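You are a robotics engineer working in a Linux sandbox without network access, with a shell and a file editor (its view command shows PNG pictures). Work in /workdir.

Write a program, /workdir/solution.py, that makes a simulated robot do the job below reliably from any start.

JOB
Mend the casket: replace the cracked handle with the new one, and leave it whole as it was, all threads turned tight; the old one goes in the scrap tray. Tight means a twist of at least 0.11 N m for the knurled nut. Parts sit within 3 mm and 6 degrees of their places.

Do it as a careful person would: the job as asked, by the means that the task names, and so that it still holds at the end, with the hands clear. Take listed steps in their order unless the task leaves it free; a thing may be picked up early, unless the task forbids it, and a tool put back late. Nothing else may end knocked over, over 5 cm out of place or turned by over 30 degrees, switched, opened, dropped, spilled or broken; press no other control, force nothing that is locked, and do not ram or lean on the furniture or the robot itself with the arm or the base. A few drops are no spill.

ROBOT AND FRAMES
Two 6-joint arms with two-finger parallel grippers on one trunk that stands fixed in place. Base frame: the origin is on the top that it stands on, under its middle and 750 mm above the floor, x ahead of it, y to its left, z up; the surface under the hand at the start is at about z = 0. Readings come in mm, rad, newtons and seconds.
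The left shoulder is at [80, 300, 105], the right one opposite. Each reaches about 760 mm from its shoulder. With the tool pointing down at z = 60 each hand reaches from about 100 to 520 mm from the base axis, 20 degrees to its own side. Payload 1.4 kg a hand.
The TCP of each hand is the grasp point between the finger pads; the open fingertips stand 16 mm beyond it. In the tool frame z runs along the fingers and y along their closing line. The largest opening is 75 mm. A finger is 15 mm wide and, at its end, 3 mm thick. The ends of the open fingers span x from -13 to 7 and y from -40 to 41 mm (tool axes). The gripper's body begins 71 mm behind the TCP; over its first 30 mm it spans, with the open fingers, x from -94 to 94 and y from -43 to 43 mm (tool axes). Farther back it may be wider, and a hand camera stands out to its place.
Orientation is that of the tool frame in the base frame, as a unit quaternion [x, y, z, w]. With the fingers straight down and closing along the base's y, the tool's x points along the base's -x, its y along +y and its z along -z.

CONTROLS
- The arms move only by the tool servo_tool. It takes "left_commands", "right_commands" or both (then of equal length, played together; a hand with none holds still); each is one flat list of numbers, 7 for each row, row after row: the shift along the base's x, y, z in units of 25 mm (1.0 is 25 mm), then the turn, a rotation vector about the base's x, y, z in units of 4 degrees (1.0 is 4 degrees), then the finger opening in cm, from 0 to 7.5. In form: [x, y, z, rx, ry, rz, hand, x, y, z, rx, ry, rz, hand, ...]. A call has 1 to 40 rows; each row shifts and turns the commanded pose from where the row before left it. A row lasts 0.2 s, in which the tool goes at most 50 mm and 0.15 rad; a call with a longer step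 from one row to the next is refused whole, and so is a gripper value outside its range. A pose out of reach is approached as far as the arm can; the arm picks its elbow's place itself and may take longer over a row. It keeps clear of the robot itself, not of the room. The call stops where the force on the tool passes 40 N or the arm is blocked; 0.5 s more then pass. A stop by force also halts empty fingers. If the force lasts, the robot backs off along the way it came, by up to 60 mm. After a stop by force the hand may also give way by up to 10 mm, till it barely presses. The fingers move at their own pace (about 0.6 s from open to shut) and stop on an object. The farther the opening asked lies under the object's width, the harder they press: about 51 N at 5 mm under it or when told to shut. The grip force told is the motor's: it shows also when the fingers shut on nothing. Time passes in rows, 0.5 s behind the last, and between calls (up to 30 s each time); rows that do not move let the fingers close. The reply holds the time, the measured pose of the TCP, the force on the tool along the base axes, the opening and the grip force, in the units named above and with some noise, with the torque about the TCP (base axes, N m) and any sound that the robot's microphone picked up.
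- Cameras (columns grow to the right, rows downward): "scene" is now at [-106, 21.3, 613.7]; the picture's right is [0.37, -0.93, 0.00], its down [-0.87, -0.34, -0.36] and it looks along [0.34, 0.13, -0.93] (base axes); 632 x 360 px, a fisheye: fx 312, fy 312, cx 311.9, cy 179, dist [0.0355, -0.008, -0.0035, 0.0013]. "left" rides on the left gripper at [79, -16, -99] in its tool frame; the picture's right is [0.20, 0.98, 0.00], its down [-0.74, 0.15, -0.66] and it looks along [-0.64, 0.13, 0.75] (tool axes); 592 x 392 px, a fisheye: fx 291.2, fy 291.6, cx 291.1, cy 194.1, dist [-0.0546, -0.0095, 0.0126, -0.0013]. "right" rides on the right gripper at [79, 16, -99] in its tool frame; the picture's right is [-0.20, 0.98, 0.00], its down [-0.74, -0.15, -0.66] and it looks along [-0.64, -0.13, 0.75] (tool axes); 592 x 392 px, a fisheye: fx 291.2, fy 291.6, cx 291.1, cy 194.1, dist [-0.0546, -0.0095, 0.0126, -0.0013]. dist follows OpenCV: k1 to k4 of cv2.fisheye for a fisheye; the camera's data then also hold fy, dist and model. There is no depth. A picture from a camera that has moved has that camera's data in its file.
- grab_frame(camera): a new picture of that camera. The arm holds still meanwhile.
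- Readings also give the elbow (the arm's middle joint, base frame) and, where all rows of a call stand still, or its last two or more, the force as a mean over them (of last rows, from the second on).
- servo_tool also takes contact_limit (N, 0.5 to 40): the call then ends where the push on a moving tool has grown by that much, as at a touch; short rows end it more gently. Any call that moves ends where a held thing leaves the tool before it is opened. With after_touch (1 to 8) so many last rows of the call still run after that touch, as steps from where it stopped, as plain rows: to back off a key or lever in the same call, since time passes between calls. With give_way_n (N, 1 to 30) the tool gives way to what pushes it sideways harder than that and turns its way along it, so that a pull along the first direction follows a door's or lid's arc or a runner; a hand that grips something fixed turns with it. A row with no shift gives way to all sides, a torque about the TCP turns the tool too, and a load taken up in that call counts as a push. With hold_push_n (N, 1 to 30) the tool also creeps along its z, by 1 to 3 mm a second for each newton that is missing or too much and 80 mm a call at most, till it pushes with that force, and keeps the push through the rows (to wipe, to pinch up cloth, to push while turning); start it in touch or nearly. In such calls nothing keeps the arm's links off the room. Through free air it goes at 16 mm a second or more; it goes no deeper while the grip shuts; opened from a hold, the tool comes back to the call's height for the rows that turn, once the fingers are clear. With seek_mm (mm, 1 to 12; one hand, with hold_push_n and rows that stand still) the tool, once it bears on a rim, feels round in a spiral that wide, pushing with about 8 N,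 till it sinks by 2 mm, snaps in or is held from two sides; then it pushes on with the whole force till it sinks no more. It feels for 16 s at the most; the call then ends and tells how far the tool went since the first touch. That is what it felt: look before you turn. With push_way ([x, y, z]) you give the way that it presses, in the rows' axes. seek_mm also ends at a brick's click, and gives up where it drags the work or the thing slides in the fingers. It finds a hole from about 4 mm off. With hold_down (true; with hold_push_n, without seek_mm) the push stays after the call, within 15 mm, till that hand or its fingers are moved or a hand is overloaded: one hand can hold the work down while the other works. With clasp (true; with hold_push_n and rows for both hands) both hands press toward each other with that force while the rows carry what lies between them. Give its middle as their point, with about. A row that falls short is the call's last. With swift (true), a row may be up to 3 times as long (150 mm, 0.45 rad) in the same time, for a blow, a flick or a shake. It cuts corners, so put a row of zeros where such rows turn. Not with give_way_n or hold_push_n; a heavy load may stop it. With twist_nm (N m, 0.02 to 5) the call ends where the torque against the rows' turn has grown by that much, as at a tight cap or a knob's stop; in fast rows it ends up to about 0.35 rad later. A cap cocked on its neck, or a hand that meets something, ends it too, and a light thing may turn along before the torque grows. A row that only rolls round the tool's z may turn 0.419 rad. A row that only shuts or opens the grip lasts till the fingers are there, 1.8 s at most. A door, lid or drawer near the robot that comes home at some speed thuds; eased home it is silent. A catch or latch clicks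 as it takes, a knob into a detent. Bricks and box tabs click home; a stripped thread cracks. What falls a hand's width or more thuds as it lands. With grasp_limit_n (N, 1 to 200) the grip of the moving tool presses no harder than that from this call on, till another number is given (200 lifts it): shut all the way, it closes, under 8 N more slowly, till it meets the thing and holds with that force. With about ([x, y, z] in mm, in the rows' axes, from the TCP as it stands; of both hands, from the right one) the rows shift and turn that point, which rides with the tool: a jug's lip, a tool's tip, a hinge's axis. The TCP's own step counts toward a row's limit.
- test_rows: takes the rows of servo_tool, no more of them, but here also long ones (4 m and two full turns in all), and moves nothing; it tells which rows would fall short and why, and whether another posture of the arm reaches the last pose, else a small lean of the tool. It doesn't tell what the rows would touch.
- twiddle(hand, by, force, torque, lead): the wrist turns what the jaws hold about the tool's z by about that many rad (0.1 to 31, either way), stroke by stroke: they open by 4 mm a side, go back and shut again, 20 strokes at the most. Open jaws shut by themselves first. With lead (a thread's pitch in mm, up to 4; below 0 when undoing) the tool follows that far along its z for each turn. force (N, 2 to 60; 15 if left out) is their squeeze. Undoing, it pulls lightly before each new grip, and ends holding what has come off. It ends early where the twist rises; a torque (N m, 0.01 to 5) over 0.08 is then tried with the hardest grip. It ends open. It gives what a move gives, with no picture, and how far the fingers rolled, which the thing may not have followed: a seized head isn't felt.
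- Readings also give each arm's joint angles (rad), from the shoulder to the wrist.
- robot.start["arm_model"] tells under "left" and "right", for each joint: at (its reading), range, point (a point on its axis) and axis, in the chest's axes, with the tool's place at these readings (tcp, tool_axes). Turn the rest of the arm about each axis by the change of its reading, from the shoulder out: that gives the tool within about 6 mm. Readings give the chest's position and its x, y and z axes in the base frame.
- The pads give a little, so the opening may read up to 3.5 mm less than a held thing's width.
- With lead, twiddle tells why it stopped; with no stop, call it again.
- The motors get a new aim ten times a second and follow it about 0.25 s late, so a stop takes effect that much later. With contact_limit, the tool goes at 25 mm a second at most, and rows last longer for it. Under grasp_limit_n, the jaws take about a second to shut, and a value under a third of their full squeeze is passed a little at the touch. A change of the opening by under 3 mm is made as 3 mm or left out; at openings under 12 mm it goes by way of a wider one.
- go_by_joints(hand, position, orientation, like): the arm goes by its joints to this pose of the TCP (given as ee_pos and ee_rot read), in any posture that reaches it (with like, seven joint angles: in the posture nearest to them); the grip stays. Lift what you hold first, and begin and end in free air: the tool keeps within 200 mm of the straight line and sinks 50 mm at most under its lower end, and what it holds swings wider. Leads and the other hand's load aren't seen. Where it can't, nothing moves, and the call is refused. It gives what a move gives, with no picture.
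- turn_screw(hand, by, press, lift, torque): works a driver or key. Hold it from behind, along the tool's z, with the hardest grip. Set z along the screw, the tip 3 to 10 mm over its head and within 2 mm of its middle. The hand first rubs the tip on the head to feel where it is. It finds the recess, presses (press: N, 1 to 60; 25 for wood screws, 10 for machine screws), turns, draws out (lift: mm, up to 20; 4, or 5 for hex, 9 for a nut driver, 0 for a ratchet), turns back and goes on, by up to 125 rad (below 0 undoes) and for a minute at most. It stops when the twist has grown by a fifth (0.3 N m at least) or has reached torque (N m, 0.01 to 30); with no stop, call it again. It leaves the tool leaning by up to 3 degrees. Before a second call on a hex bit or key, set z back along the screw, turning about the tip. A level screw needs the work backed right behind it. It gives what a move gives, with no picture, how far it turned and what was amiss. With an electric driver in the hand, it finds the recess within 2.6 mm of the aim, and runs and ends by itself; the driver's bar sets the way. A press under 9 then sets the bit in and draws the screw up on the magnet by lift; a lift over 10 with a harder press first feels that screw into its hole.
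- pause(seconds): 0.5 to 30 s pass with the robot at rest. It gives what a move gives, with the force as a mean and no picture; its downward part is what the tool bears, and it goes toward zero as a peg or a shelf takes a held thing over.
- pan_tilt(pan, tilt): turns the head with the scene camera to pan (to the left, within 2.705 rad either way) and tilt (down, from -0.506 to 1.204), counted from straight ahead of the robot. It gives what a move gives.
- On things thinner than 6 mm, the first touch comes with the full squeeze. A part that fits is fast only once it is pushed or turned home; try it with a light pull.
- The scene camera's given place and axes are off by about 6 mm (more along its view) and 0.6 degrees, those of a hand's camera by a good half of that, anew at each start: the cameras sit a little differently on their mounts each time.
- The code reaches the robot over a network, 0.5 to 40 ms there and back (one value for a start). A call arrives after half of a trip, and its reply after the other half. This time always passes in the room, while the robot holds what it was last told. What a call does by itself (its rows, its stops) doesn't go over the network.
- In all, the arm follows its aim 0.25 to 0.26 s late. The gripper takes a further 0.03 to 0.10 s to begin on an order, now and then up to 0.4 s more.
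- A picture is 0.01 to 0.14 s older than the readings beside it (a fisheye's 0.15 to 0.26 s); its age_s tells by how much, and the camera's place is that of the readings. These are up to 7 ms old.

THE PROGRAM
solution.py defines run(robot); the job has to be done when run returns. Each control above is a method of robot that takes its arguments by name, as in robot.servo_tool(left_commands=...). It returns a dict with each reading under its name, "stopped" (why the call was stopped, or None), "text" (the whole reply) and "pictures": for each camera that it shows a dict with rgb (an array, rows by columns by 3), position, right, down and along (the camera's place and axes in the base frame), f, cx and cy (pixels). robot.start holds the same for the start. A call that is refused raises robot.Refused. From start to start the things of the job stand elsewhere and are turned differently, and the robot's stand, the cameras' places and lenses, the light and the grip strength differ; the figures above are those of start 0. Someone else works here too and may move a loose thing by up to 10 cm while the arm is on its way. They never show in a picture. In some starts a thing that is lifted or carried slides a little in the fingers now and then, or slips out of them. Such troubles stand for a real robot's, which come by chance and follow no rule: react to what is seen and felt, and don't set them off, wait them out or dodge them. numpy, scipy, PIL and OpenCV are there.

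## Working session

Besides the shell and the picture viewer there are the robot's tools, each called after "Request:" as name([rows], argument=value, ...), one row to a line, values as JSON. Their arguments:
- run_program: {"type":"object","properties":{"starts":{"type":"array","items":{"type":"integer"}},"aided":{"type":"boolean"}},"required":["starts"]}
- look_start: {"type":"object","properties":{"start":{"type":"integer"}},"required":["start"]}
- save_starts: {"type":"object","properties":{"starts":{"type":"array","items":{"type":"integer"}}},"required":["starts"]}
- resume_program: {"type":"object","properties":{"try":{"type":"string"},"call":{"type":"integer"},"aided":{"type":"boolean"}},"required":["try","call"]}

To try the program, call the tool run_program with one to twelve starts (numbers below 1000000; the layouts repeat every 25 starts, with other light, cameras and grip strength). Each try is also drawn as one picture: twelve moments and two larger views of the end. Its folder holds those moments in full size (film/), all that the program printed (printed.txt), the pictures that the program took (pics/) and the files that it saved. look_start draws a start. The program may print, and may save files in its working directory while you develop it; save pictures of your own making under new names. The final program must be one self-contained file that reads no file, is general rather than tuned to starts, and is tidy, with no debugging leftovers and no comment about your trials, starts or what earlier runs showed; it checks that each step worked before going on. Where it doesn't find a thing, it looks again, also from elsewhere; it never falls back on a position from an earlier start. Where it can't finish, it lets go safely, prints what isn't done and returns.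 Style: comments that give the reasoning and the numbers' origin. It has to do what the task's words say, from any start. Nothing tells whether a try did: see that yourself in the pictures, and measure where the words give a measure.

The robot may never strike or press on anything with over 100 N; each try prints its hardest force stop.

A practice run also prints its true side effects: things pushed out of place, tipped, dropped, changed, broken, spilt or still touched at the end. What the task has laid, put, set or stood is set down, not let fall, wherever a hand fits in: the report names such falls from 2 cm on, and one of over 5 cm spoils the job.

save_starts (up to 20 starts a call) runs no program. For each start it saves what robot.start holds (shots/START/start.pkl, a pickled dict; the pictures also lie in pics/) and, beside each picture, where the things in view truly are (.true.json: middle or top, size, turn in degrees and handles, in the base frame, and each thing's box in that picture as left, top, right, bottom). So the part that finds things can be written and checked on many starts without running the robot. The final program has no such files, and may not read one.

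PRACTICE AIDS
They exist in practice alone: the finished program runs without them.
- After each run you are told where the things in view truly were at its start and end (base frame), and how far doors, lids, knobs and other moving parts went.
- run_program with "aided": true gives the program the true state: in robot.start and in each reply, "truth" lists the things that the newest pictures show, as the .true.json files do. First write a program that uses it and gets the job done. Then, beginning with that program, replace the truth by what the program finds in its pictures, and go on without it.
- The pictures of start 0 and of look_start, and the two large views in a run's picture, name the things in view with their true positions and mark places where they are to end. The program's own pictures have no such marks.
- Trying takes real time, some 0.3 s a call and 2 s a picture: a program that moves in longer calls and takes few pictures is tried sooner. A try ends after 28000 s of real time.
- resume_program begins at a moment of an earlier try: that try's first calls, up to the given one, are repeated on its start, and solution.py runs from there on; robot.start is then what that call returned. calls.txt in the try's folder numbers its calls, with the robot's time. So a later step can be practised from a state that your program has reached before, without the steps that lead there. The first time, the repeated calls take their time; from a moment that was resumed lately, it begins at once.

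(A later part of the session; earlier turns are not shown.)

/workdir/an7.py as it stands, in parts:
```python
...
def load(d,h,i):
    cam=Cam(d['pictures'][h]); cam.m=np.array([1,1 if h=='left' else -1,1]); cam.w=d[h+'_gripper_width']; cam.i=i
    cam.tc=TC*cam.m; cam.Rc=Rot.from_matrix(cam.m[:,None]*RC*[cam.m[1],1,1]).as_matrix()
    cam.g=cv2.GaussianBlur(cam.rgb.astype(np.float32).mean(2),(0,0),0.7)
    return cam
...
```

```bash
mkdir -p /workdir/src; cd /workdir; cat > src/a_base.py <<'EOF'
import cv2
import numpy as np
from scipy.optimize import least_squares
from scipy.spatial.transform import Rotation

LID_Z = 62.0
STITCH = (104.0, 52.0, 7.0)
UP = np.array([0.0, 0.0, 1.0])


class Trouble(Exception):
    """A step did not work and could not be put right."""


# ---------------------------------------------------------------- geometry

def spin(axis, angle):
    """Rotation matrix about a unit axis."""
    x, y, z = axis
    cross = np.array([[0, -z, y], [z, 0, -x], [-y, x, 0]])
    return np.eye(3) + np.sin(angle) * cross + (1 - np.cos(angle)) * cross @ cross


def rotvec(matrix):
    return Rotation.from_matrix(matrix).as_rotvec()


def wrap(angle):
    return (angle + np.pi) % (2 * np.pi) - np.pi


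def tool_axes(yaw, lean=0.0):
    """Fingers down with upright pads; the camera faces along yaw and the tips lean that way."""
    return spin(UP, yaw) @ spin((0, 1, 0), -lean) @ np.diag([-1.0, 1.0, -1.0])


def place(frame, points):
    """Points of a thing that lies at frame = (x, y, yaw), in the base frame."""
    return np.asarray(points, float) @ spin(UP, frame[2]).T + [frame[0], frame[1], 0]


def local(frame, points):
    """The inverse of place."""
    return (np.asarray(points, float) - [frame[0], frame[1], 0]) @ spin(UP, frame[2])


def box_distance(xy, a, b, r=0.0):
    """Signed distance from the rounded rectangle with half sides a and b."""
    d = np.abs(xy[..., :2]) - [a - r, b - r]
    return np.linalg.norm(np.maximum(d, 0), axis=-1) + np.minimum(d.max(-1), 0) - r


class View:
    """One fisheye picture, with the pose that its camera is believed to have."""

    def __init__(self, picture):
        self.rgb = picture["rgb"].astype(np.float32)
        self.focal = np.array([picture["f"], picture["fy"]])
        self.centre = np.array([picture["cx"], picture["cy"]])
        self.dist = np.array(picture["dist"])
        self.pos = np.array(picture["position"], float)
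        axes = np.array([picture["right"], picture["down"], picture["along"]]).T
        self.axes = Rotation.from_matrix(axes).as_matrix()

    def stretch(self, angle):
        return np.polyval([*self.dist[::-1], 1.0], angle * angle)

    def pixels(self, points):
        p = (np.asarray(points, float) - self.pos) @ self.axes
        radius = np.hypot(p[..., 0], p[..., 1]) + 1e-9
        angle = np.arctan2(radius, p[..., 2])
        return p[..., :2] * (angle * self.stretch(angle) / radius)[..., None] * self.focal + self.centre

    def rays(self, pixels):
        """Unit rays in the camera's own axes."""
        m = (np.asarray(pixels, float) - self.centre) / self.focal
        radius = np.hypot(m[..., 0], m[..., 1]) + 1e-9
        angle = radius
        for _ in range(8):
            angle = radius / self.stretch(angle)
        return np.concatenate([m * (np.sin(angle) / radius)[..., None], np.cos(angle)[..., None]], -1)

    def hit(self, rays, z):
        """Where the rays meet the level plane at height z (far away if they don't)."""
        d = rays @ self.axes.T
        return self.pos + d * ((z - self.pos[2]) / np.minimum(d[..., 2], -1e-3))[..., None]


def sample(image, pixels):
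    """Interpolated values of an image at an array of pixels; zero outside it."""
    shape = pixels.shape[:-1]
    flat = pixels.reshape(-1, 2).astype(np.float32)
    grid = np.resize(flat, (len(flat) // 256 + 1, 256, 2))
    values = cv2.remap(image, grid[..., 0], grid[..., 1], cv2.INTER_LINEAR)
    return values.reshape(-1, *image.shape[2:])[:len(flat)].reshape(*shape, *image.shape[2:])


def peak(profiles, offsets):
    """Offset and height of each row's highest value, refined by a parabola."""
    rows = np.arange(len(profiles))
    i = np.clip(profiles.argmax(1), 1, len(offsets) - 2)
    a, b, c = (profiles[rows, i + k] for k in (-1, 0, 1))
    shift = np.clip(0.5 * (a - c) / np.minimum(a - 2 * b + c, -1e-6), -1, 1)
    return offsets[i] + shift * (offsets[1] - offsets[0]), b


def robust_fit(residuals, mean, cov, start, scale, rounds=4):
    """Gauss-Newton with Cauchy weights and a Gaussian prior; gives the estimate and its covariance."""
    info = np.linalg.inv(cov)
    steps = 1e-3 * np.sqrt(np.diag(cov))
    x = np.array(start, float)
    for _ in range(rounds):
        r = residuals(x)
        jac = np.array([(residuals(x + h * e) - r) / h for h, e in zip(steps, np.eye(len(x)))]).T
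        weight = 1 / (scale ** 2 + r ** 2)
        total = jac.T @ (weight[:, None] * jac) + info
        x -= np.linalg.solve(total, jac.T @ (weight * r) + info @ (x - mean))
    return x, np.linalg.inv(total)


EOF
cat > src/b_arm.py <<'EOF'
# ---------------------------------------------------------------- the arms

class Arm:
    """One arm, steered joint by joint through the poses that servo_tool takes.

    A joint rests anywhere within a friction band round its aim, so the aim is put ahead of the wanted
    angle by that band. The true angles are the read ones plus offsets that the pictures tell.
    """

    BAND = np.array([9, 14, 16, 7, 9, 13]) * 1e-3   # rad: how far each joint lags behind a slow aim
    JOINTS = [0, 1, 3, 4, 5, 6]                     # the third of the seven listed joints is a dummy

    def __init__(self, robot, side):
        self.robot, self.side = robot, side
        start = robot.start
        model = start["arm_model"][side]
        chest, axes = np.array(start["chest position"]), np.array(start["chest axes"]).T
        self.zero = np.array(model["at"])[self.JOINTS]
        self.limits = np.array(model["range"])[self.JOINTS]
        self.points = np.array(model["point"])[self.JOINTS] @ axes.T + chest
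        self.hinges = np.array(model["axis"])[self.JOINTS] @ axes.T
        self.hinges /= np.linalg.norm(self.hinges, axis=1)[:, None]
        self.zero_pos = axes @ model["tcp"] + chest
        self.zero_axes = Rotation.from_matrix(axes @ np.array(model["tool_axes"]).T).as_matrix()
        self.offsets = np.zeros(6)
        self.eye = None
        self.read(start)
        self.aim = self.q.copy()
        self.opening = self.width

    def forward(self, q):
        """TCP, tool axes and Jacobian at these joint angles."""
        turn, shift = np.eye(3), np.zeros(3)
        hinges, points = [], []
        for hinge, point, angle in zip(self.hinges, self.points, q - self.zero):
            hinges.append(turn @ hinge)
            points.append(turn @ point + shift)
            step = spin(hinge, angle)
            shift = shift + turn @ (point - step @ point)
            turn = turn @ step
        pos = turn @ self.zero_pos + shift
        hinges = np.array(hinges)
        return pos, turn @ self.zero_axes, np.vstack([np.cross(hinges, pos - points).T, hinges.T])

    def inverse(self, pos, axes, q):
        """Joint angles near q for a pose, or None."""
        q = np.array(q, float)
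        scale = np.array([1, 1, 1, 200, 200, 200])   # a turn counts like a shift at 200 mm
        for _ in range(25):
            p, a, jac = self.forward(q)
            error = np.r_[pos - p, rotvec(axes @ a.T)] * scale
            if np.linalg.norm(error) < 0.02:
                return q
            jac = jac * scale[:, None]
            step = np.linalg.solve(jac.T @ jac + 4 * np.eye(6), jac.T @ error)
            q += step * min(1, 0.5 / np.abs(step).max())
        return None

    def read(self, reply):
        """Takes in a reply. The angles come rounded to 0.1 degrees, so the finer TCP reading refines them."""
        self.reply = reply
        q = np.array(reply[self.side + "_joint angles"])[self.JOINTS]
        pos, axes, jac = self.forward(q)
        turn = Rotation.from_quat(reply[self.side + "_ee_rot"]).as_matrix() @ axes.T
        weight = np.r_[[1 / 0.1] * 3, [1 / 6e-4] * 9]
        error = np.r_[reply[self.side + "_ee_pos"] - pos, rotvec(turn), np.zeros(6)]
        system = np.vstack([jac, np.eye(6)])
        self.q = q + np.linalg.lstsq(system * weight[:, None], error * weight, rcond=None)[0]
        self.width = reply[self.side + "_gripper_width"]
        self.force = np.array(reply[self.side + "_ft_force"])
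        self.moment = np.array(reply[self.side + "_moment"])

    def pose(self):
        """Where the TCP truly is, as far as is known."""
        return self.forward(self.q + self.offsets)[:2]

    def angles(self, pos, axes, near=None):
        """The joint readings at which the tool truly has this pose, or None."""
        q = self.inverse(pos, axes, (self.q if near is None else near) + self.offsets)
        return None if q is None else q - self.offsets

    def rows(self, aims, openings):
        pos, axes, _ = self.forward(self.aim)
        rows = []
        for aim, opening in zip(aims, openings):
            p, a, _ = self.forward(aim)
            rows += [*(p - pos) / 25, *np.degrees(rotvec(a @ axes.T)) / 4, opening / 10]
            pos, axes = p, a
        return {self.side + "_commands": [float(v) for v in rows]}

    def send(self, aims, opening=None, **options):
        """Plays joint aims as rows."""
        if opening is not None:
            self.opening = opening
        for k in range(0, len(aims), 40):
            part = aims[k:k + 40]
            reply = self.robot.servo_tool(**self.rows(part, [self.opening] * len(part)), **options)
            self.read(reply)
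            self.aim = np.array(part[-1])
            if reply["stopped"] or "out of reach" in reply["text"]:
                print(reply["text"])
                self.aim = self.q.copy()
                raise Trouble(f"the {self.side} arm was stopped: {reply['stopped'] or 'out of reach'}")

    def lead(self, path):
        """The aims that drag the joints along a path of angles."""
        aims, at, lead = [], self.q.copy(), np.clip(self.aim - self.q, -self.BAND, self.BAND)
        for q in path:
            moves = np.abs(q - at) > 1.2e-3
            lead = np.where(moves, np.sign(q - at) * self.BAND, lead)
            at = np.where(moves, q, at)
            aims.append(at + lead)
        return aims

    def line(self, pos, axes, step=30.0, turn=0.11, start=None):
        """Joint angles along the straight line to a pose."""
        q = self.q if start is None else start
        p, a, _ = self.forward(q + self.offsets)
        vector = rotvec(axes @ a.T)
        count = int(max(np.linalg.norm(pos - p) / step, np.linalg.norm(vector) / turn)) + 1
        path = []
        for t in np.arange(1, count + 1) / count:
            q = self.angles(p + t * (pos - p), Rotation.from_rotvec(t * vector).as_matrix() @ a, q)
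            if q is None:
                raise Trouble(f"the {self.side} arm has no way to {np.round(pos)}")
            path.append(q)
        return path

    def move(self, pos, axes, opening=None, step=30.0):
        self.send(self.lead(self.line(pos, axes, step)), opening)

    def wait(self, seconds=0.5):
        self.read(self.robot.pause(seconds=seconds))

    def settle(self, pos, axes, within=0.5, height=0.8, tries=6):
        """Nudges the joints until the TCP is at pos; the wrist takes up what the stiffer joints leave."""
        for attempt in range(tries):
            p, a, jac = self.forward(self.q + self.offsets)
            error, tilt = pos - p, rotvec(axes @ a.T)
            coarse = abs(error[2]) > height or np.linalg.norm(tilt) > 0.014 or np.linalg.norm(error) > 2.5
            if not coarse and np.linalg.norm(error[:2]) < within:
                return True
            step = np.linalg.solve(jac, np.r_[error, tilt])
            if not coarse:
                step[:] = 0
                step[3:5] = np.linalg.solve(jac[:2, 3:5], error[:2])
            lead = self.aim - self.q
            moves = np.abs(step) > (1.5e-3 if coarse else 0.8e-3)
            ahead = np.sign(step) * np.clip(np.sign(step) * lead, 0.8 * self.BAND, 2.2 * self.BAND)
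            self.send([self.q + np.where(moves, step + ahead, np.clip(lead, -0.8 * self.BAND, 0.8 * self.BAND))] * 2)
        return False

    def look(self):
        """A picture from the hand's camera, placed by the joint angles."""
        view = View(self.robot.grab_frame(camera=self.side)["pictures"][self.side])
        if self.eye is not None:
            self.mount(view, self.offsets)
        return view

    def mount(self, view, offsets):
        pos, axes, _ = self.forward(self.q + offsets)
        view.pos, view.axes = pos + axes @ self.eye[0], axes @ self.eye[1]


EOF
cat > src/c_vis.py <<'EOF'
# ---------------------------------------------------------------- the hand's camera and the fingers

# Corners of a finger's outline in the tool frame (x, distance out from the pad, z), triangulated from
# pictures at several openings, and the edges between them: (from, to, which finger, samples).
FINGER = np.array([[-52.99, 2.45, -38.0], [-6.61, -0.41, 13.59], [5.53, 0.49, 16.41], [6.16, 3.01, 13.5],
                   [6.36, 7.5, -12.37], [6.35, 22.92, -49.31], [6.6, 25.97, -61.4], [-45.0, 24.33, -62.7],
                   [4.26, 25.04, -68.0]])
FINGER_EDGES = [(0, 1, -1, 20), (1, 2, -1, 2), (2, 3, -1, 1), (3, 4, -1, 8), (4, 5, -1, 14), (5, 6, -1, 2),
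                (6, 7, -1, 8), (8, 5, 1, 6), (5, 4, 1, 12), (4, 3, 1, 8), (3, 2, 1, 1), (2, 1, 1, 3), (1, 0, 1, 14)]


def find_eye(view, side, reply):
    """The camera's place and axes in the tool frame, from the outline of the open fingers; None if unsure."""
    mirror = 1 if side == "left" else -1
    tool = Rotation.from_quat(reply[side + "_ee_rot"]).as_matrix()
    given_pos, given_axes = tool.T @ (view.pos - reply[side + "_ee_pos"]), tool.T @ view.axes
    half = [0, reply[side + "_gripper_width"] / 2, 0]
    points, tangents = [], []
    for a, b, finger, count in FINGER_EDGES:
        flip = [1, finger * mirror, 1]
        for t in np.arange(1, count + 1) / (count + 1):
            points.append((FINGER[a] + t * (FINGER[b] - FINGER[a]) + half) * flip)
            tangents.append((FINGER[b] - FINGER[a]) * flip)
    points, tangents = np.array(points), np.array(tangents)
    grey = cv2.GaussianBlur(view.rgb.mean(2), (0, 0), 0.7)

    def outline(x):
        view.pos, view.axes = given_pos + x[:3], Rotation.from_rotvec(x[3:]).as_matrix() @ given_axes
        return view.pixels(points)

    along = view.pixels(points + 0.01 * tangents + 0 * outline(np.zeros(6))[0, 0]) - outline(np.zeros(6))
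    normal = mirror * along[:, ::-1] * [-1, 1] / np.linalg.norm(along, axis=1)[:, None]

    # The mount is off by up to about 10 mm: try a grid of shifts for dark fingers on a lighter ground.
    shifts = np.mgrid[-12:13:1.5, -8:9:1.0, -12:13:1.5].reshape(3, -1).T
    edge = view.pixels(points - shifts[:, None])
    contrast = np.clip(sample(grey, edge + 2 * normal) - sample(grey, edge - 2 * normal), -15, 15).sum(1)
    x = np.r_[shifts[contrast.argmax()], 0, 0, 0]
    for reach in (5, 3, 3):
        offsets = np.arange(-reach, reach + 0.1, 0.5)
        edge = outline(x)
        profiles = sample(grey, edge[:, None] + offsets[:, None] * normal[:, None])
        shift, slope = peak(np.gradient(profiles, axis=1), offsets)
        seen = edge + shift[:, None] * normal

        def residuals(x):
            return ((seen - outline(x)) * normal).sum(1)[slope > 3]

        x, _ = robust_fit(residuals, np.zeros(6), np.diag([3.5, 2.5, 3.5, 0.004, 0.004, 0.004]) ** 2, x, reach / 10)
    if (np.abs(residuals(x)) < 0.7).sum() < 0.55 * len(points):
        return None
    outline(x)
    return view.pos, view.axes


# ---------------------------------------------------------------- the lid's stitches

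def thin_lines(view):
    """Pixels on thin light lines, their normals, and whether there is green to both sides."""
    smooth = cv2.GaussianBlur(np.log(view.rgb @ np.float32([0.7, 0.3, 0]) + 20), (0, 0), 1.0)
    gy, gx = np.gradient(smooth)
    xx, yy = cv2.Sobel(smooth, -1, 2, 0, ksize=1), cv2.Sobel(smooth, -1, 0, 2, ksize=1)
    xy = np.gradient(gx, axis=0)
    curve = (xx + yy) / 2 - np.hypot((xx - yy) / 2, xy)
    angle = 0.5 * np.arctan2(2 * xy, xx - yy) + np.pi / 2
    normal = np.dstack([np.cos(angle), np.sin(angle)])
    shift = normal * (-(gx * normal[..., 0] + gy * normal[..., 1]) / np.minimum(curve, -1e-6))[..., None]
    crest = (curve < -0.025) & (np.abs(shift).max(2) < 0.55)
    pixels, normal = np.argwhere(crest)[:, ::-1] + shift[crest], normal[crest]
    colours = cv2.GaussianBlur(view.rgb, (0, 0), 1.0)
    green = np.ones(len(pixels), bool)
    for side in (-3.5, 3.5):
        r, g, b = sample(colours, pixels + side * normal).T
        green &= (g > 1.08 * r + 1) & (g > 1.02 * b)
    return pixels, normal, green


class Tracker:
    """Kalman filter for the casket's place (x, y, yaw) and both arms' joint offsets."""

    def __init__(self, arms, casket):
        self.arms = arms
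        self.state = np.r_[casket, np.zeros(12)]
        self.cov = np.diag([6, 6, 0.03] + [0.025] * 12) ** 2
        self.last = {arm: arm.q for arm in arms}

    @property
    def casket(self):
        return self.state[:3]

    def loosen(self, mm):
        """The casket may have been pushed by about that much."""
        self.cov[:3, :3] += np.diag([mm, mm, mm / 100]) ** 2

    def update(self, arm, view):
        first = 3 + 6 * self.arms.index(arm)
        part = np.r_[:3, first:first + 6]
        cov = self.cov.copy()
        # Sag and play change the offsets by about a hundredth of the way that the joints have gone.
        cov[first:first + 6, first:first + 6] += np.eye(6) * (0.0015 + 0.008 * np.linalg.norm(arm.q - self.last[arm])) ** 2
        mean, prior = self.state[part], cov[np.ix_(part, part)]
        pixels, normal, green = thin_lines(view)
        rays = view.rays(pixels[:, None] + [[0, 0], [1, 0], [0, 1]])

        def distances(x, rays):
            arm.mount(view, x[3:])
            return box_distance(local(x, view.hit(rays, LID_Z)), *STITCH)

        x = mean.copy()
        for gate, scale in ((25, 8), (14, 4), (8, 2), (4, 1), (2, 0.5), (1.2, 0.5)):
            d = distances(x, rays)
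            slope = d[:, 1:] - d[:, :1]
            size = np.linalg.norm(slope, axis=1) + 1e-9
            keep = (np.abs(d[:, 0]) < gate * size) & (np.abs((slope * normal).sum(1)) > 0.8 * size) & (size < 3)
            keep &= green | (gate < 5)
            chosen, size = rays[keep, 0], size[keep]
            x, post = robust_fit(lambda x: distances(x, chosen) / size, mean, prior, x, scale, 3)
        r = distances(x, chosen) / size
        self.quality = (len(chosen), float(np.std(r)) if len(r) else 9)
        if len(chosen) < 120:
            arm.mount(view, arm.offsets)
            return False
        gain = cov[:, part] @ np.linalg.inv(prior)
        self.state = self.state + gain @ (x - mean)
        self.cov = cov + gain @ (post - prior) @ gain.T
        self.last[arm] = arm.q
        for k, each in enumerate(self.arms):
            each.offsets = self.state[3 + 6 * k:9 + 6 * k]
        arm.mount(view, arm.offsets)
        return True


EOF
cat > src/z_dev.py <<'EOF'
import pickle, time, traceback
np.set_printoptions(precision=2, suppress=True, linewidth=200)
class Logged:
    def __init__(s, robot):
        s._r = robot; s.log = [('start', {}, {k: v for k, v in robot.start.items()})]; s.start = robot.start; s.Refused = robot.Refused
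    def __getattr__(s, name):
        f = getattr(s._r, name)
        def g(**kw):
            r = f(**kw); s.log.append((name, kw, dict(r))); return r
        return g
def truth(r, names=('green casket','knurled nut','handle collar','cracked handle','new handle')):
    return [(t['name'][-6:], t['centre'], t['yaw'], t['tilt']) for t in r.get('truth', []) if t['name'] in names and 'centre' in t]
EOF
cat > src/x1.py <<'EOF'
def run(robot):
    robot = Logged(robot)
    try: job(robot)
    except Exception: traceback.print_exc()
    pickle.dump(robot.log, open('log.pkl', 'wb'))
def job(robot):
    st = robot.start
    arms = [Arm(robot, s) for s in ('left', 'right')]
    for a in arms:
        a.eye = find_eye(View(st['pictures'][a.side]), a.side, st); print(a.eye[0])
    t = [t for t in st['truth'] if t['name'] == 'cracked handle'][0]
    T = Tracker(arms, [*t['centre'][:2], np.radians(t['yaw'])])
    a = arms[0]
    def fix():
        a.wait(); v = a.look(); ok = T.update(a, v)
        print('fix', len(robot.log), ok, T.quality, T.casket * [1, 1, 57.3], a.offsets * 1000, 'tcp', local(T.casket, a.pose()[0]), truth(robot.log[-1][2]))
        return v
    R = tool_axes(0)
    a.move(np.array([330, 294, 140]), R)
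    a.move(place(T.casket, [-20, 0, 140]), R); fix()
    R = tool_axes(-0.6)
    a.move(place(T.casket, [-80, 0, 125]), R, 45); fix()
    for z in (110, 93.5):
        for k in range(2):
            p = place(T.casket, [-80, 0, z]); n = len(robot.log)
            if k == 0: a.move(p, R, step=8)
            print('err', a.pose()[0] - p); ok = a.settle(p, R); print('settle', ok, len(robot.log) - n, a.pose()[0] - p); fix()
    a.send([a.aim] * 3, 0, grasp_limit_n=15); print(a.reply['text']); fix()
    for k in range(3):
        r = robot.twiddle(hand='left', by=-12, force=20, lead=-1.0); print(r['text']); a.read(r); T.loosen(5); fix()
EOF
cat src/a_base.py src/b_arm.py src/c_vis.py src/z_dev.py src/x1.py > solution.py
python3 - <<'EOF'
import pickle,time
from solution import *
V,X=pickle.load(open('fing2.pkl','rb'))
for s in range(25):
    d=pickle.load(open(f'shots/{s}/start.pkl','rb'))
    for k,h in enumerate(('left','right')):
        t=time.time(); e=find_eye(View(d['pictures'][h]),h,d)
        print(None if e is None else e[0]-np.array([79.03,-16.3*(1-2*k),-99.25])-X[2*s+k,:3],end=' ')
    if s%3==2: print(round(time.time()-t,2))
EOF
```

```text
[ 0.   -0.6   0.16] [ 0.06 -0.02  0.02] [0.09 0.01 0.05] [ 0.04  0.1  -0.06] [-0.05 -0.11 -0.  ] [-0.01  0.22  0.08] 0.13
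[-0.01 -0.06  0.05] [0.   0.09 0.02] [ 0.08 -0.03  0.19] [0.02 0.1  0.04] [ 0.   -0.14  0.05] [ 0.07 -0.1   0.12] 0.16
[ 0.02 -0.12  0.1 ] [ 0.01 -0.18  0.04] [ 0.1  -0.18  0.12] [ 0.04 -0.03  0.08] [-0.02 -0.14  0.11] [-0.02 -0.09 -0.03] 0.1
[ 0.04 -0.21  0.06] [-0.08 -0.24 -0.  ] [ 0.03 -0.11 -0.04] [0.15 0.08 0.09] [0.07 0.07 0.11] [0.17 0.17 0.24] 0.1
[ 0.01 -0.17  0.11] [-0.01  0.4   0.05] [ 0.11 -0.1   0.09] [-0.03  0.03 -0.01] [0.18 0.12 0.04] [ 0.12 -0.13  0.11] 0.1
[-0.04 -0.05 -0.  ] [-0.03  0.34  0.  ] [ 0.05 -0.04  0.03] [-0.08  0.31 -0.  ] [0.17 0.27 0.05] [0.19 0.   0.13] 0.1
[-0.01 -0.14 -0.01] [-0.01  0.11 -0.01] [ 0.02 -0.04  0.06] [0.04 0.06 0.09] [0.07 0.13 0.07] [0.07 0.04 0.13] 0.11
[ 0.09 -0.08  0.14] [ 0.08 -0.16 -0.08] [ 0.01 -0.09  0.07] [-0.04  0.2   0.  ] [ 0.04 -0.01  0.08] [0.04 0.05 0.05] 0.11
[0.03 0.04 0.04] [-0.01  0.05 -0.01] 
```

Request:
run_program(starts=[0], aided=true)

```text
start 0: the program ran to its end; ended at 114 s after 40 calls; force stops 0; side effects: none; picture: runs/005_start0/film.png
truly, at the start (base frame, mm): green casket middle [201.0, 122.0, 42.0], turned -92.0 degrees; new handle middle [387.0, 112.0, 18.0], turned 56.0 degrees; knurled nut middle [205.0, 202.0, 81.0], turned -92.0 degrees; knurled nut middle [199.0, 42.0, 81.0], turned -92.0 degrees; cracked handle middle [202.0, 122.0, 79.0], turned -92.0 degrees; scrap tray top [245.0, 367.0, 4.0], turned -90.0 degrees; red box bag middle [395.0, -380.0, 56.0], turned -90.0 degrees; corner guard middle [352.0, -188.0, 21.0], turned 180.0 degrees; leather rosette middle [417.0, -155.0, 27.0], turned -90.0 degrees; corner guard middle [292.0, -188.0, 21.0], turned 180.0 degrees; peg board middle [357.0, -155.0, 15.0], turned -90.0 degrees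; scrap tray middle [245.0, 367.0, 13.0], turned -90.0 degrees; corner guard middle [352.0, -122.0, 21.0], turned 90.0 degrees; corner guard middle [292.0, -122.0, 21.0], turned 90.0 degrees; beeswax stick middle [370.0, 520.0, 28.0], turned -82.0 degrees; leaflet middle [639.0, -380.0, 133.0], turned -90.0 degrees
truly, at the end (base frame, mm): green casket middle [204.0, 124.0, 42.0], turned -94.0 degrees; new handle middle [387.0, 112.0, 18.0], turned 56.0 degrees; handle collar middle [211.0, 203.0, 71.0], turned -97.0 degrees; knurled nut middle [211.0, 204.0, 82.0], turned 17.0 degrees; knurled nut middle [200.0, 44.0, 81.0], turned -94.0 degrees; cracked handle middle [206.0, 124.0, 80.0], turned -94.0 degrees; scrap tray top [245.0, 367.0, 4.0], turned -90.0 degrees; red box bag middle [395.0, -380.0, 56.0], turned -90.0 degrees; corner guard middle [352.0, -188.0, 21.0], turned 180.0 degrees; leather rosette middle [417.0, -155.0, 27.0], turned -90.0 degrees; scrap tray middle [245.0, 367.0, 13.0], turned -90.0 degrees; corner guard middle [292.0, -188.0, 21.0], turned 180.0 degrees; peg board middle [357.0, -155.0, 15.0], turned -90.0 degrees; corner guard middle [352.0, -122.0, 21.0], turned 90.0 degrees; corner guard middle [292.0, -122.0, 21.0], turned 90.0 degrees; leaflet middle [639.0, -380.0, 133.0], turned -90.0 degrees
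, 225.1, 88.4]
left_ee_rot: [0.773, -0.633, -0.056, 0.002]
left_ft_force: [2.1, -0.3, 2.5]
left_mean force: [0.43, -0.13, 1.36]
left_moment: [0.01, 0.07, 0.0]
left_gripper_width: 0.0
left_grip_force: 20.9
left_joint angles: [0.276, -0.41, 0.0, 2.285, 1.372, 1.611, 2.046]
left_elbow: [-22.0, 322.9, 347.0]
right_ee_pos: [398.2, -293.6, 124.8]
right_ee_rot: [0.0, 1.0, 0.005, -0.004]
right_ft_force: [-1.2, 0.0, -0.1]
right_mean force: [0.11, 0.17, -0.02]
right_moment: [0.0, 0.02, 0.01]
right_gripper_width: 75.0
right_grip_force: 0.1
right_joint angles: [0.012, 0.442, 0.0, 1.286, 1.422, 1.56, 0.012]
right_elbow: [192.8, -298.0, 344.2]
chest position: [0.0, 0.0, 105.1]
chest axes: [[1.0, 0.0, 0.0], [0.0, 1.0, 0.0], [0.0, 0.0, 1.0]]
head pan, tilt: [0.375, 1.201]
fingers rolled: -0.017
strokes: 1
stopped: the grip shut on nothing
fix 38 True (616, 0.17258336104222427) [206.75 122.23 -95.  ] [ -6.4  -17.02   9.34 -24.46 -26.48  -0.16] tcp [-98.31  -6.04  89.44] [('casket', [204.0, 124.0, 42.0], -94.0, 0), ('handle', [387.0, 112.0, 18.0], 56.0, 0), ('collar', [211.0, 203.0, 71.0], -97.0, 0), ('ed nut', [211.0, 204.0, 82.0], 17.0, 0), ('ed nut', [200.0, 44.0, 81.0], -94.0, 0), ('handle', [206.0, 124.0, 80.0], -94.0, 0)]
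time_s: 112.5
left_ee_pos: [206.2, 225.1, 88.3]
left_ee_rot: [0.772, -0.632, -0.057, 0.003]
left_ft_force: [0.6, -1.0, 0.0]
left_mean force: [0.46, -0.23, 1.09]
left_moment: [0.01, 0.07, 0.01]
left_gripper_width: 0.0
left_grip_force: 21.1
left_joint angles: [0.276, -0.41, 0.0, 2.286, 1.372, 1.611, 2.046]
left_elbow: [-22.0, 322.9, 347.0]
right_ee_pos: [398.1, -293.6, 124.8]
right_ee_rot: [0.0, 1.0, 0.005, -0.004]
right_ft_force: [-1.0, 0.5, 0.0]
right_mean force: [-0.04, 0.11, 0.21]
right_moment: [0.02, 0.0, 0.0]
right_gripper_width: 75.0
right_grip_force: 0.0
right_joint angles: [0.012, 0.442, 0.0, 1.286, 1.422, 1.56, 0.012]
right_elbow: [192.8, -298.0, 344.2]
chest position: [0.0, 0.0, 105.1]
chest axes: [[1.0, 0.0, 0.0], [0.0, 1.0, 0.0], [0.0, 0.0, 1.0]]
head pan, tilt: [0.375, 1.201]
fingers rolled: 0.0
strokes: 0
stopped: the jaws are shut, and hold nothing
fix 41 True (619, 0.18593376531027023) [206.55 122.01 -95.07] [ -5.77 -16.97   9.45 -25.05 -26.66  -0.89] tcp [-98.38  -6.1   89.26] [('casket', [204.0, 124.0, 42.0], -94.0, 0), ('handle', [387.0, 112.0, 18.0], 56.0, 0), ('collar', [211.0, 203.0, 71.0], -97.0, 0), ('ed nut', [211.0, 204.0, 82.0], 17.0, 0), ('ed nut', [200.0, 44.0, 81.0], -94.0, 0), ('handle', [206.0, 124.0, 80.0], -94.0, 0)]
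```

```bash
cd /workdir; R=$(ls -d runs/* | tail -1); grep -v -E "^(right_|chest|head|left_elbow)" $R/printed.txt | cut -c1-520
```

```text
[  79.72  -18.44 -101.3 ]
[ 78.94  18.31 -98.6 ]
fix 5 True (802, 0.16846467507805438) [206.14 121.13 -92.96] [ -1.77 -13.69  13.08 -29.49 -24.5   11.03] tcp [-15.99  -4.37 139.1 ] [('casket', [201.0, 122.0, 42.0], -92.0, 0), ('handle', [387.0, 112.0, 18.0], 56.0, 0), ('collar', [205.0, 202.0, 71.0], -92.0, 0), ('collar', [199.0, 42.0, 71.0], -92.0, 0), ('ed nut', [205.0, 202.0, 81.0], -92.0, 0), ('ed nut', [199.0, 42.0, 81.0], -92.0, 0), ('handle', [202.0, 122.0, 79.0], -92.0, 0)]
fix 8 True (672, 0.2182012634345419) [205.6  122.47 -93.18] [ -0.15 -22.28  18.22 -31.5  -24.99   6.29] tcp [-80.15  -1.37 125.32] [('casket', [201.0, 122.0, 42.0], -92.0, 0), ('handle', [387.0, 112.0, 18.0], 56.0, 0), ('collar', [205.0, 202.0, 71.0], -92.0, 0), ('collar', [199.0, 42.0, 71.0], -92.0, 0), ('ed nut', [205.0, 202.0, 81.0], -92.0, 0), ('ed nut', [199.0, 42.0, 81.0], -92.0, 0), ('handle', [202.0, 122.0, 79.0], -92.0, 0)]
err [-3.8   1.47  0.16]
settle False 7 [0.58 1.21 0.72]
fix 17 True (645, 0.16836426234025612) [205.94 122.3  -93.17] [ -3.19 -20.8   18.34 -34.93 -26.25   1.69] tcp [-81.47   1.35 110.43] [('casket', [201.0, 122.0, 42.0], -92.0, 0), ('handle', [387.0, 112.0, 18.0], 56.0, 0), ('collar', [205.0, 202.0, 71.0], -92.0, 0), ('collar', [199.0, 42.0, 71.0], -92.0, 0), ('ed nut', [205.0, 202.0, 81.0], -92.0, 0), ('ed nut', [199.0, 42.0, 81.0], -92.0, 0), ('handle', [202.0, 122.0, 79.0], -92.0, 0)]
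err [1.43 1.39 0.43]
settle True 2 [ 0.07 -0.32 -0.39]
fix 21 True (640, 0.15902823060560867) [205.92 122.26 -93.1 ] [ -5.22 -20.82  17.32 -34.01 -23.81   1.1 ] tcp [-80.37   0.67 109.93] [('casket', [201.0, 122.0, 42.0], -92.0, 0), ('handle', [387.0, 112.0, 18.0], 56.0, 0), ('collar', [205.0, 202.0, 71.0], -92.0, 0), ('collar', [199.0, 42.0, 71.0], -92.0, 0), ('ed nut', [205.0, 202.0, 81.0], -92.0, 0), ('ed nut', [199.0, 42.0, 81.0], -92.0, 0), ('handle', [202.0, 122.0, 79.0], -92.0, 0)]
err [-1.77  1.81  0.2 ]
settle True 4 [ 0.02 -0.09 -0.72]
fix 27 True (637, 0.17087149741189384) [205.82 122.22 -93.02] [ -5.11 -20.54  16.84 -31.57 -23.78   3.68] tcp [-80.23  -0.4   92.81] [('casket', [201.0, 122.0, 42.0], -92.0, 0), ('handle', [387.0, 112.0, 18.0], 56.0, 0), ('collar', [205.0, 202.0, 71.0], -92.0, 0), ('collar', [199.0, 42.0, 71.0], -92.0, 0), ('ed nut', [205.0, 202.0, 81.0], -92.0, 0), ('ed nut', [199.0, 42.0, 81.0], -92.0, 0), ('handle', [202.0, 122.0, 79.0], -92.0, 0)]
err [-0.39  0.25 -0.69]
settle True 0 [-0.39  0.25 -0.69]
fix 29 True (636, 0.1541958263133693) [205.78 122.25 -93.01] [ -5.5  -20.17  16.6  -31.62 -23.92   3.53] tcp [-80.26  -0.43  92.7 ] [('casket', [201.0, 122.0, 42.0], -92.0, 0), ('handle', [387.0, 112.0, 18.0], 56.0, 0), ('collar', [205.0, 202.0, 71.0], -92.0, 0), ('collar', [199.0, 42.0, 71.0], -92.0, 0), ('ed nut', [205.0, 202.0, 81.0], -92.0, 0), ('ed nut', [199.0, 42.0, 81.0], -92.0, 0), ('handle', [202.0, 122.0, 79.0], -92.0, 0)]
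time_s: 26.9
left_ee_pos: [207.9, 207.3, 93.7]
left_ee_rot: [0.301, 0.953, 0.013, -0.017]
left_ft_force: [1.6, -0.7, 4.0]
left_mean force: [0.95, -1.43, 2.66]
left_moment: [0.04, -0.01, 0.0]
left_gripper_width: 24.3
left_grip_force: 13.0
left_joint angles: [0.581, -0.159, 0.0, 2.105, 1.237, 1.587, -0.028]
left joints allow a turn about the tool's z of: [2.094, -2.269]
fix 32 True (694, 0.16198250276265228) [205.8  122.26 -92.99] [ -6.34 -20.27  16.67 -31.41 -24.36   3.18] tcp [-80.82  -1.18  91.95] [('casket', [201.0, 122.0, 42.0], -92.0, 0), ('handle', [387.0, 112.0, 18.0], 56.0, 0), ('collar', [205.0, 202.0, 71.0], -92.0, 0), ('collar', [199.0, 42.0, 71.0], -92.0, 0), ('ed nut', [205.0, 202.0, 81.0], -92.0, 0), ('ed nut', [199.0, 42.0, 81.0], -92.0, 0), ('handle', [202.0, 122.0, 79.0], -92.0, 0)]
time_s: 75.1
left_ee_pos: [210.2, 211.9, 90.8]
left_ee_rot: [0.758, -0.651, -0.031, 0.002]
left_ft_force: [3.0, -3.1, 1.1]
left_moment: [0.08, 0.02, -0.06]
left_gripper_width: 23.8
left_grip_force: 19.0
left_joint angles: [0.321, -0.421, 0.0, 2.285, 1.335, 1.59, 2.044]
fingers rolled: -1.99
strokes: 6
stopped: the arm has no room for the strokes
fix 35 True (582, 0.16261217920874393) [206.85 122.82 -94.33] [ -6.29 -17.77   9.77 -22.05 -25.47   3.26] tcp [-85.41  -0.78  92.15] [('casket', [204.0, 124.0, 42.0], -94.0, 0), ('handle', [387.0, 112.0, 18.0], 56.0, 0), ('collar', [209.0, 203.0, 71.0], -96.0, 0), ('collar', [200.0, 44.0, 71.0], -94.0, 0), ('ed nut', [210.0, 204.0, 82.0], 17.0, 0), ('ed nut', [200.0, 44.0, 81.0], -94.0, 0), ('handle', [205.0, 124.0, 80.0], -94.0, 0)]
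time_s: 109.3
left_ee_pos: [206.3, 225.1, 88.4]
left_ee_rot: [0.773, -0.633, -0.056, 0.002]
left_ft_force: [2.1, -0.3, 2.5]
left_mean force: [0.43, -0.13, 1.36]
left_moment: [0.01, 0.07, 0.0]
left_gripper_width: 0.0
left_grip_force: 20.9
left_joint angles: [0.276, -0.41, 0.0, 2.285, 1.372, 1.611, 2.046]
fingers rolled: -0.017
strokes: 1
stopped: the grip shut on nothing
fix 38 True (616, 0.17258336104222427) [206.75 122.23 -95.  ] [ -6.4  -17.02   9.34 -24.46 -26.48  -0.16] tcp [-98.31  -6.04  89.44] [('casket', [204.0, 124.0, 42.0], -94.0, 0), ('handle', [387.0, 112.0, 18.0], 56.0, 0), ('collar', [211.0, 203.0, 71.0], -97.0, 0), ('ed nut', [211.0, 204.0, 82.0], 17.0, 0), ('ed nut', [200.0, 44.0, 81.0], -94.0, 0), ('handle', [206.0, 124.0, 80.0], -94.0, 0)]
time_s: 112.5
left_ee_pos: [206.2, 225.1, 88.3]
left_ee_rot: [0.772, -0.632, -0.057, 0.003]
left_ft_force: [0.6, -1.0, 0.0]
left_mean force: [0.46, -0.23, 1.09]
left_moment: [0.01, 0.07, 0.01]
left_gripper_width: 0.0
left_grip_force: 21.1
left_joint angles: [0.276, -0.41, 0.0, 2.286, 1.372, 1.611, 2.046]
fingers rolled: 0.0
strokes: 0
stopped: the jaws are shut, and hold nothing
fix 41 True (619, 0.18593376531027023) [206.55 122.01 -95.07] [ -5.77 -16.97   9.45 -25.05 -26.66  -0.89] tcp [-98.38  -6.1   89.26] [('casket', [204.0, 124.0, 42.0], -94.0, 0), ('handle', [387.0, 112.0, 18.0], 56.0, 0), ('collar', [211.0, 203.0, 71.0], -97.0, 0), ('ed nut', [211.0, 204.0, 82.0], 17.0, 0), ('ed nut', [200.0, 44.0, 81.0], -94.0, 0), ('handle', [206.0, 124.0, 80.0], -94.0, 0)]
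```

```bash
cd /workdir; cat > src/x1.py <<'EOF'
def run(robot):
    robot = Logged(robot)
    try: job(robot)
    except Exception: traceback.print_exc()
    pickle.dump(robot.log, open('log.pkl', 'wb'))
def job(robot):
    st = robot.start
    arms = [Arm(robot, s) for s in ('left', 'right')]
    for a in arms:
        a.eye = find_eye(View(st['pictures'][a.side]), a.side, st); print(a.eye[0])
    t = [t for t in st['truth'] if t['name'] == 'cracked handle'][0]
    T = Tracker(arms, [*t['centre'][:2], np.radians(t['yaw'])])
    a = arms[0]
    def fix():
        a.wait(); v = a.look(); ok = T.update(a, v)
        return v
    R = tool_axes(0)
    a.move(np.array([330, 294, 140]), R)
    p=place(T.casket, [0, 0, 135])
    a.move(p, R); fix()
    q0=a.angles(p,tool_axes(-0.1,0.15)); a.send(a.lead([(a.q+q0)/2,q0])); fix()
    for j,amp in [(0,0.2),(1,-0.15),(2,-0.1),(3,-0.2),(4,0.25),(5,0.5)]:
        for n in (5,):
          for rep in range(2):
            for sg in (1,0):
                qa=a.q.copy(); qb=q0+np.eye(6)[j]*amp*sg
                a.send(a.lead([qa+(qb-qa)*k/n for k in range(1,n+1)]))
                q5=a.q.copy(); v=a.look(); age=robot.log[-1][2]['pictures']['left']['age_s']
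                fix(); qf=a.q.copy(); of=a.offsets.copy()
                s0,c0,l0=T.state.copy(),T.cov.copy(),dict(T.last)
                a.q=qf; vel=(qb-qa)[j]/n/0.2
                best=None
                for lagt in (0,0.05,0.1,0.2):
                    T.state=s0.copy(); T.cov=np.diag([1e-2,1e-2,1e-4]+[0.004]*12)**2; T.cov[3+j,3+j]=0.02**2; T.state[3+j]-=vel*lagt; ok=T.update(a,v)
                    if best is None or T.quality[0]>best[0]: best=(T.quality[0],a.offsets-of)
                T.state,T.cov,T.last=s0,c0,l0; a.offsets=of
                print(j,'vel %.2f'%vel,'t %.3f'%(0.5-age),'lag pic ms %.0f'%(-best[1][j]/vel*1000),'lag .5 ms %.0f'%((qf-q5)[j]/vel*1000),'rest mrad %.1f'%((a.aim-qf)[j]*1000),best[0],best[1]*1000)
EOF
cat src/a_base.py src/b_arm.py src/c_vis.py src/z_dev.py src/x1.py > solution.py
```

```text
(no output)
```

Request:
run_program(starts=[0], aided=true)

```text
start 0: the program ran to its end; ended at 87 s after 103 calls; force stops 0; side effects: none; picture: runs/006_start0/film.png
truly, at the start (base frame, mm): green casket middle [201.0, 122.0, 42.0], turned -92.0 degrees; new handle middle [387.0, 112.0, 18.0], turned 56.0 degrees; knurled nut middle [205.0, 202.0, 81.0], turned -92.0 degrees; knurled nut middle [199.0, 42.0, 81.0], turned -92.0 degrees; cracked handle middle [202.0, 122.0, 79.0], turned -92.0 degrees; scrap tray top [245.0, 367.0, 4.0], turned -90.0 degrees; red box bag middle [395.0, -380.0, 56.0], turned -90.0 degrees; corner guard middle [352.0, -188.0, 21.0], turned 180.0 degrees; leather rosette middle [417.0, -155.0, 27.0], turned -90.0 degrees; corner guard middle [292.0, -188.0, 21.0], turned 180.0 degrees; peg board middle [357.0, -155.0, 15.0], turned -90.0 degrees; scrap tray middle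 [245.0, 367.0, 13.0], turned -90.0 degrees; corner guard middle [352.0, -122.0, 21.0], turned 90.0 degrees; corner guard middle [292.0, -122.0, 21.0], turned 90.0 degrees; beeswax stick middle [370.0, 520.0, 28.0], turned -82.0 degrees; leaflet middle [639.0, -380.0, 133.0], turned -90.0 degrees
truly, at the end (base frame, mm): green casket middle [201.0, 122.0, 42.0], turned -92.0 degrees; new handle middle [387.0, 112.0, 18.0], turned 56.0 degrees; handle collar middle [205.0, 202.0, 71.0], turned -92.0 degrees; handle collar middle [199.0, 42.0, 71.0], turned -92.0 degrees; knurled nut middle [205.0, 202.0, 81.0], turned -92.0 degrees; knurled nut middle [199.0, 42.0, 81.0], turned -92.0 degrees; cracked handle middle [202.0, 122.0, 79.0], turned -92.0 degrees; scrap tray top [245.0, 367.0, 4.0], turned -90.0 degrees; red box bag middle [395.0, -380.0, 56.0], turned -90.0 degrees; corner guard middle [352.0, -188.0, 21.0], turned 180.0 degrees; leather rosette middle [417.0, -155.0, 27.0], turned -90.0 degrees; corner guard middle [292.0, -188.0, 21.0], turned 180.0 degrees; peg board middle [357.0, -155.0, 15.0], turned -90.0 degrees; corner guard middle [352.0, -122.0, 21.0], turned 90.0 degrees; corner guard middle [292.0, -122.0, 21.0], turned 90.0 degrees; leaflet middle [639.0, -380.0, 133.0], turned -90.0 degrees
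.87  -1.5   -1.63   1.09   3.84   0.63]
0 vel -0.21 t 0.264 lag pic ms 62 lag .5 ms 12 rest mrad -9.8 840 [12.74 -1.97  4.7   0.06 -0.41  0.66]
0 vel 0.20 t 0.259 lag pic ms 129 lag .5 ms 4 rest mrad 7.0 520 [-25.8    0.73  -0.84   0.05  -3.23  -3.02]
0 vel -0.20 t 0.255 lag pic ms 43 lag .5 ms 5 rest mrad -5.2 831 [ 8.65 -0.02 -3.54  0.2  -0.08  4.42]
1 vel -0.15 t 0.263 lag pic ms 99 lag .5 ms 2 rest mrad -9.5 831 [-5.   15.29  0.54 -0.06 -1.27 -1.51]
1 vel 0.15 t 0.258 lag pic ms 154 lag .5 ms 9 rest mrad 9.4 841 [  1.18 -23.78  -0.04   0.3    0.84  -1.68]
1 vel -0.15 t 0.273 lag pic ms 122 lag .5 ms 1 rest mrad -18.2 822 [ 0.25 18.86  1.34 -0.49  0.21 -0.69]
1 vel 0.15 t 0.285 lag pic ms 99 lag .5 ms 5 rest mrad 11.0 855 [ -0.99 -14.4   -2.9   -0.65  -1.18  -1.  ]
2 vel -0.10 t 0.287 lag pic ms 122 lag .5 ms 12 rest mrad -16.8 720 [ 3.25 -0.08 12.52 -0.1   1.36  3.95]
2 vel 0.10 t 0.268 lag pic ms 129 lag .5 ms 2 rest mrad 16.1 858 [ -0.4   -0.03 -12.78   0.11  -0.87  -1.27]
2 vel -0.10 t 0.277 lag pic ms 103 lag .5 ms 4 rest mrad -18.2 702 [ 4.7   0.21 10.32  0.03  1.38  7.27]
2 vel 0.10 t 0.278 lag pic ms 134 lag .5 ms 22 rest mrad 10.8 866 [ -0.88  -0.93 -13.08   1.24  -1.19  -1.34]
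3 vel -0.20 t 0.280 lag pic ms 35 lag .5 ms -0 rest mrad -19.6 679 [0.78 0.08 0.67 7.07 0.56 0.3 ]
3 vel 0.19 t 0.285 lag pic ms 167 lag .5 ms 46 rest mrad 4.0 873 [ -4.23   2.61  -3.26 -31.29  -0.68   0.74]
3 vel -0.20 t 0.277 lag pic ms 185 lag .5 ms 61 rest mrad -17.4 709 [ 0.12 -7.5   5.81 37.46  1.55  0.19]
3 vel 0.19 t 0.255 lag pic ms 188 lag .5 ms 50 rest mrad 6.3 893 [ -1.66   1.36  -1.09 -35.66   0.7    2.58]
4 vel 0.25 t 0.264 lag pic ms 203 lag .5 ms 43 rest mrad 15.3 601 [ -0.26   4.72  -4.12   1.27 -50.2   -0.11]
4 vel -0.24 t 0.279 lag pic ms 189 lag .5 ms 56 rest mrad -11.9 897 [-1.9  -0.43  0.47  5.48 45.97  0.22]
4 vel 0.25 t 0.281 lag pic ms 206 lag .5 ms 72 rest mrad 8.3 604 [  1.05   1.71  -0.82   2.59 -50.84  -2.61]
4 vel -0.25 t 0.272 lag pic ms 183 lag .5 ms 46 rest mrad -13.8 896 [-0.54 -1.02  4.74 -5.07 45.88 -0.09]
5 vel 0.50 t 0.257 lag pic ms 212 lag .5 ms 63 rest mrad 10.2 738 [   0.3    -0.94    0.54   -0.94    0.18 -106.38]
5 vel -0.50 t 0.269 lag pic ms 196 lag .5 ms 58 rest mrad -11.1 852 [ 0.4   0.19 -0.3   0.19  0.48 98.35]
5 vel 0.50 t 0.281 lag pic ms 189 lag .5 ms 55 rest mrad 7.8 739 [ -0.57   0.71  -0.47  -0.02  -0.32 -94.75]
5 vel -0.51 t 0.282 lag pic ms 174 lag .5 ms 57 rest mrad -10.8 861 [-0.24  0.18  3.03  0.23 -0.26 88.  ]
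```

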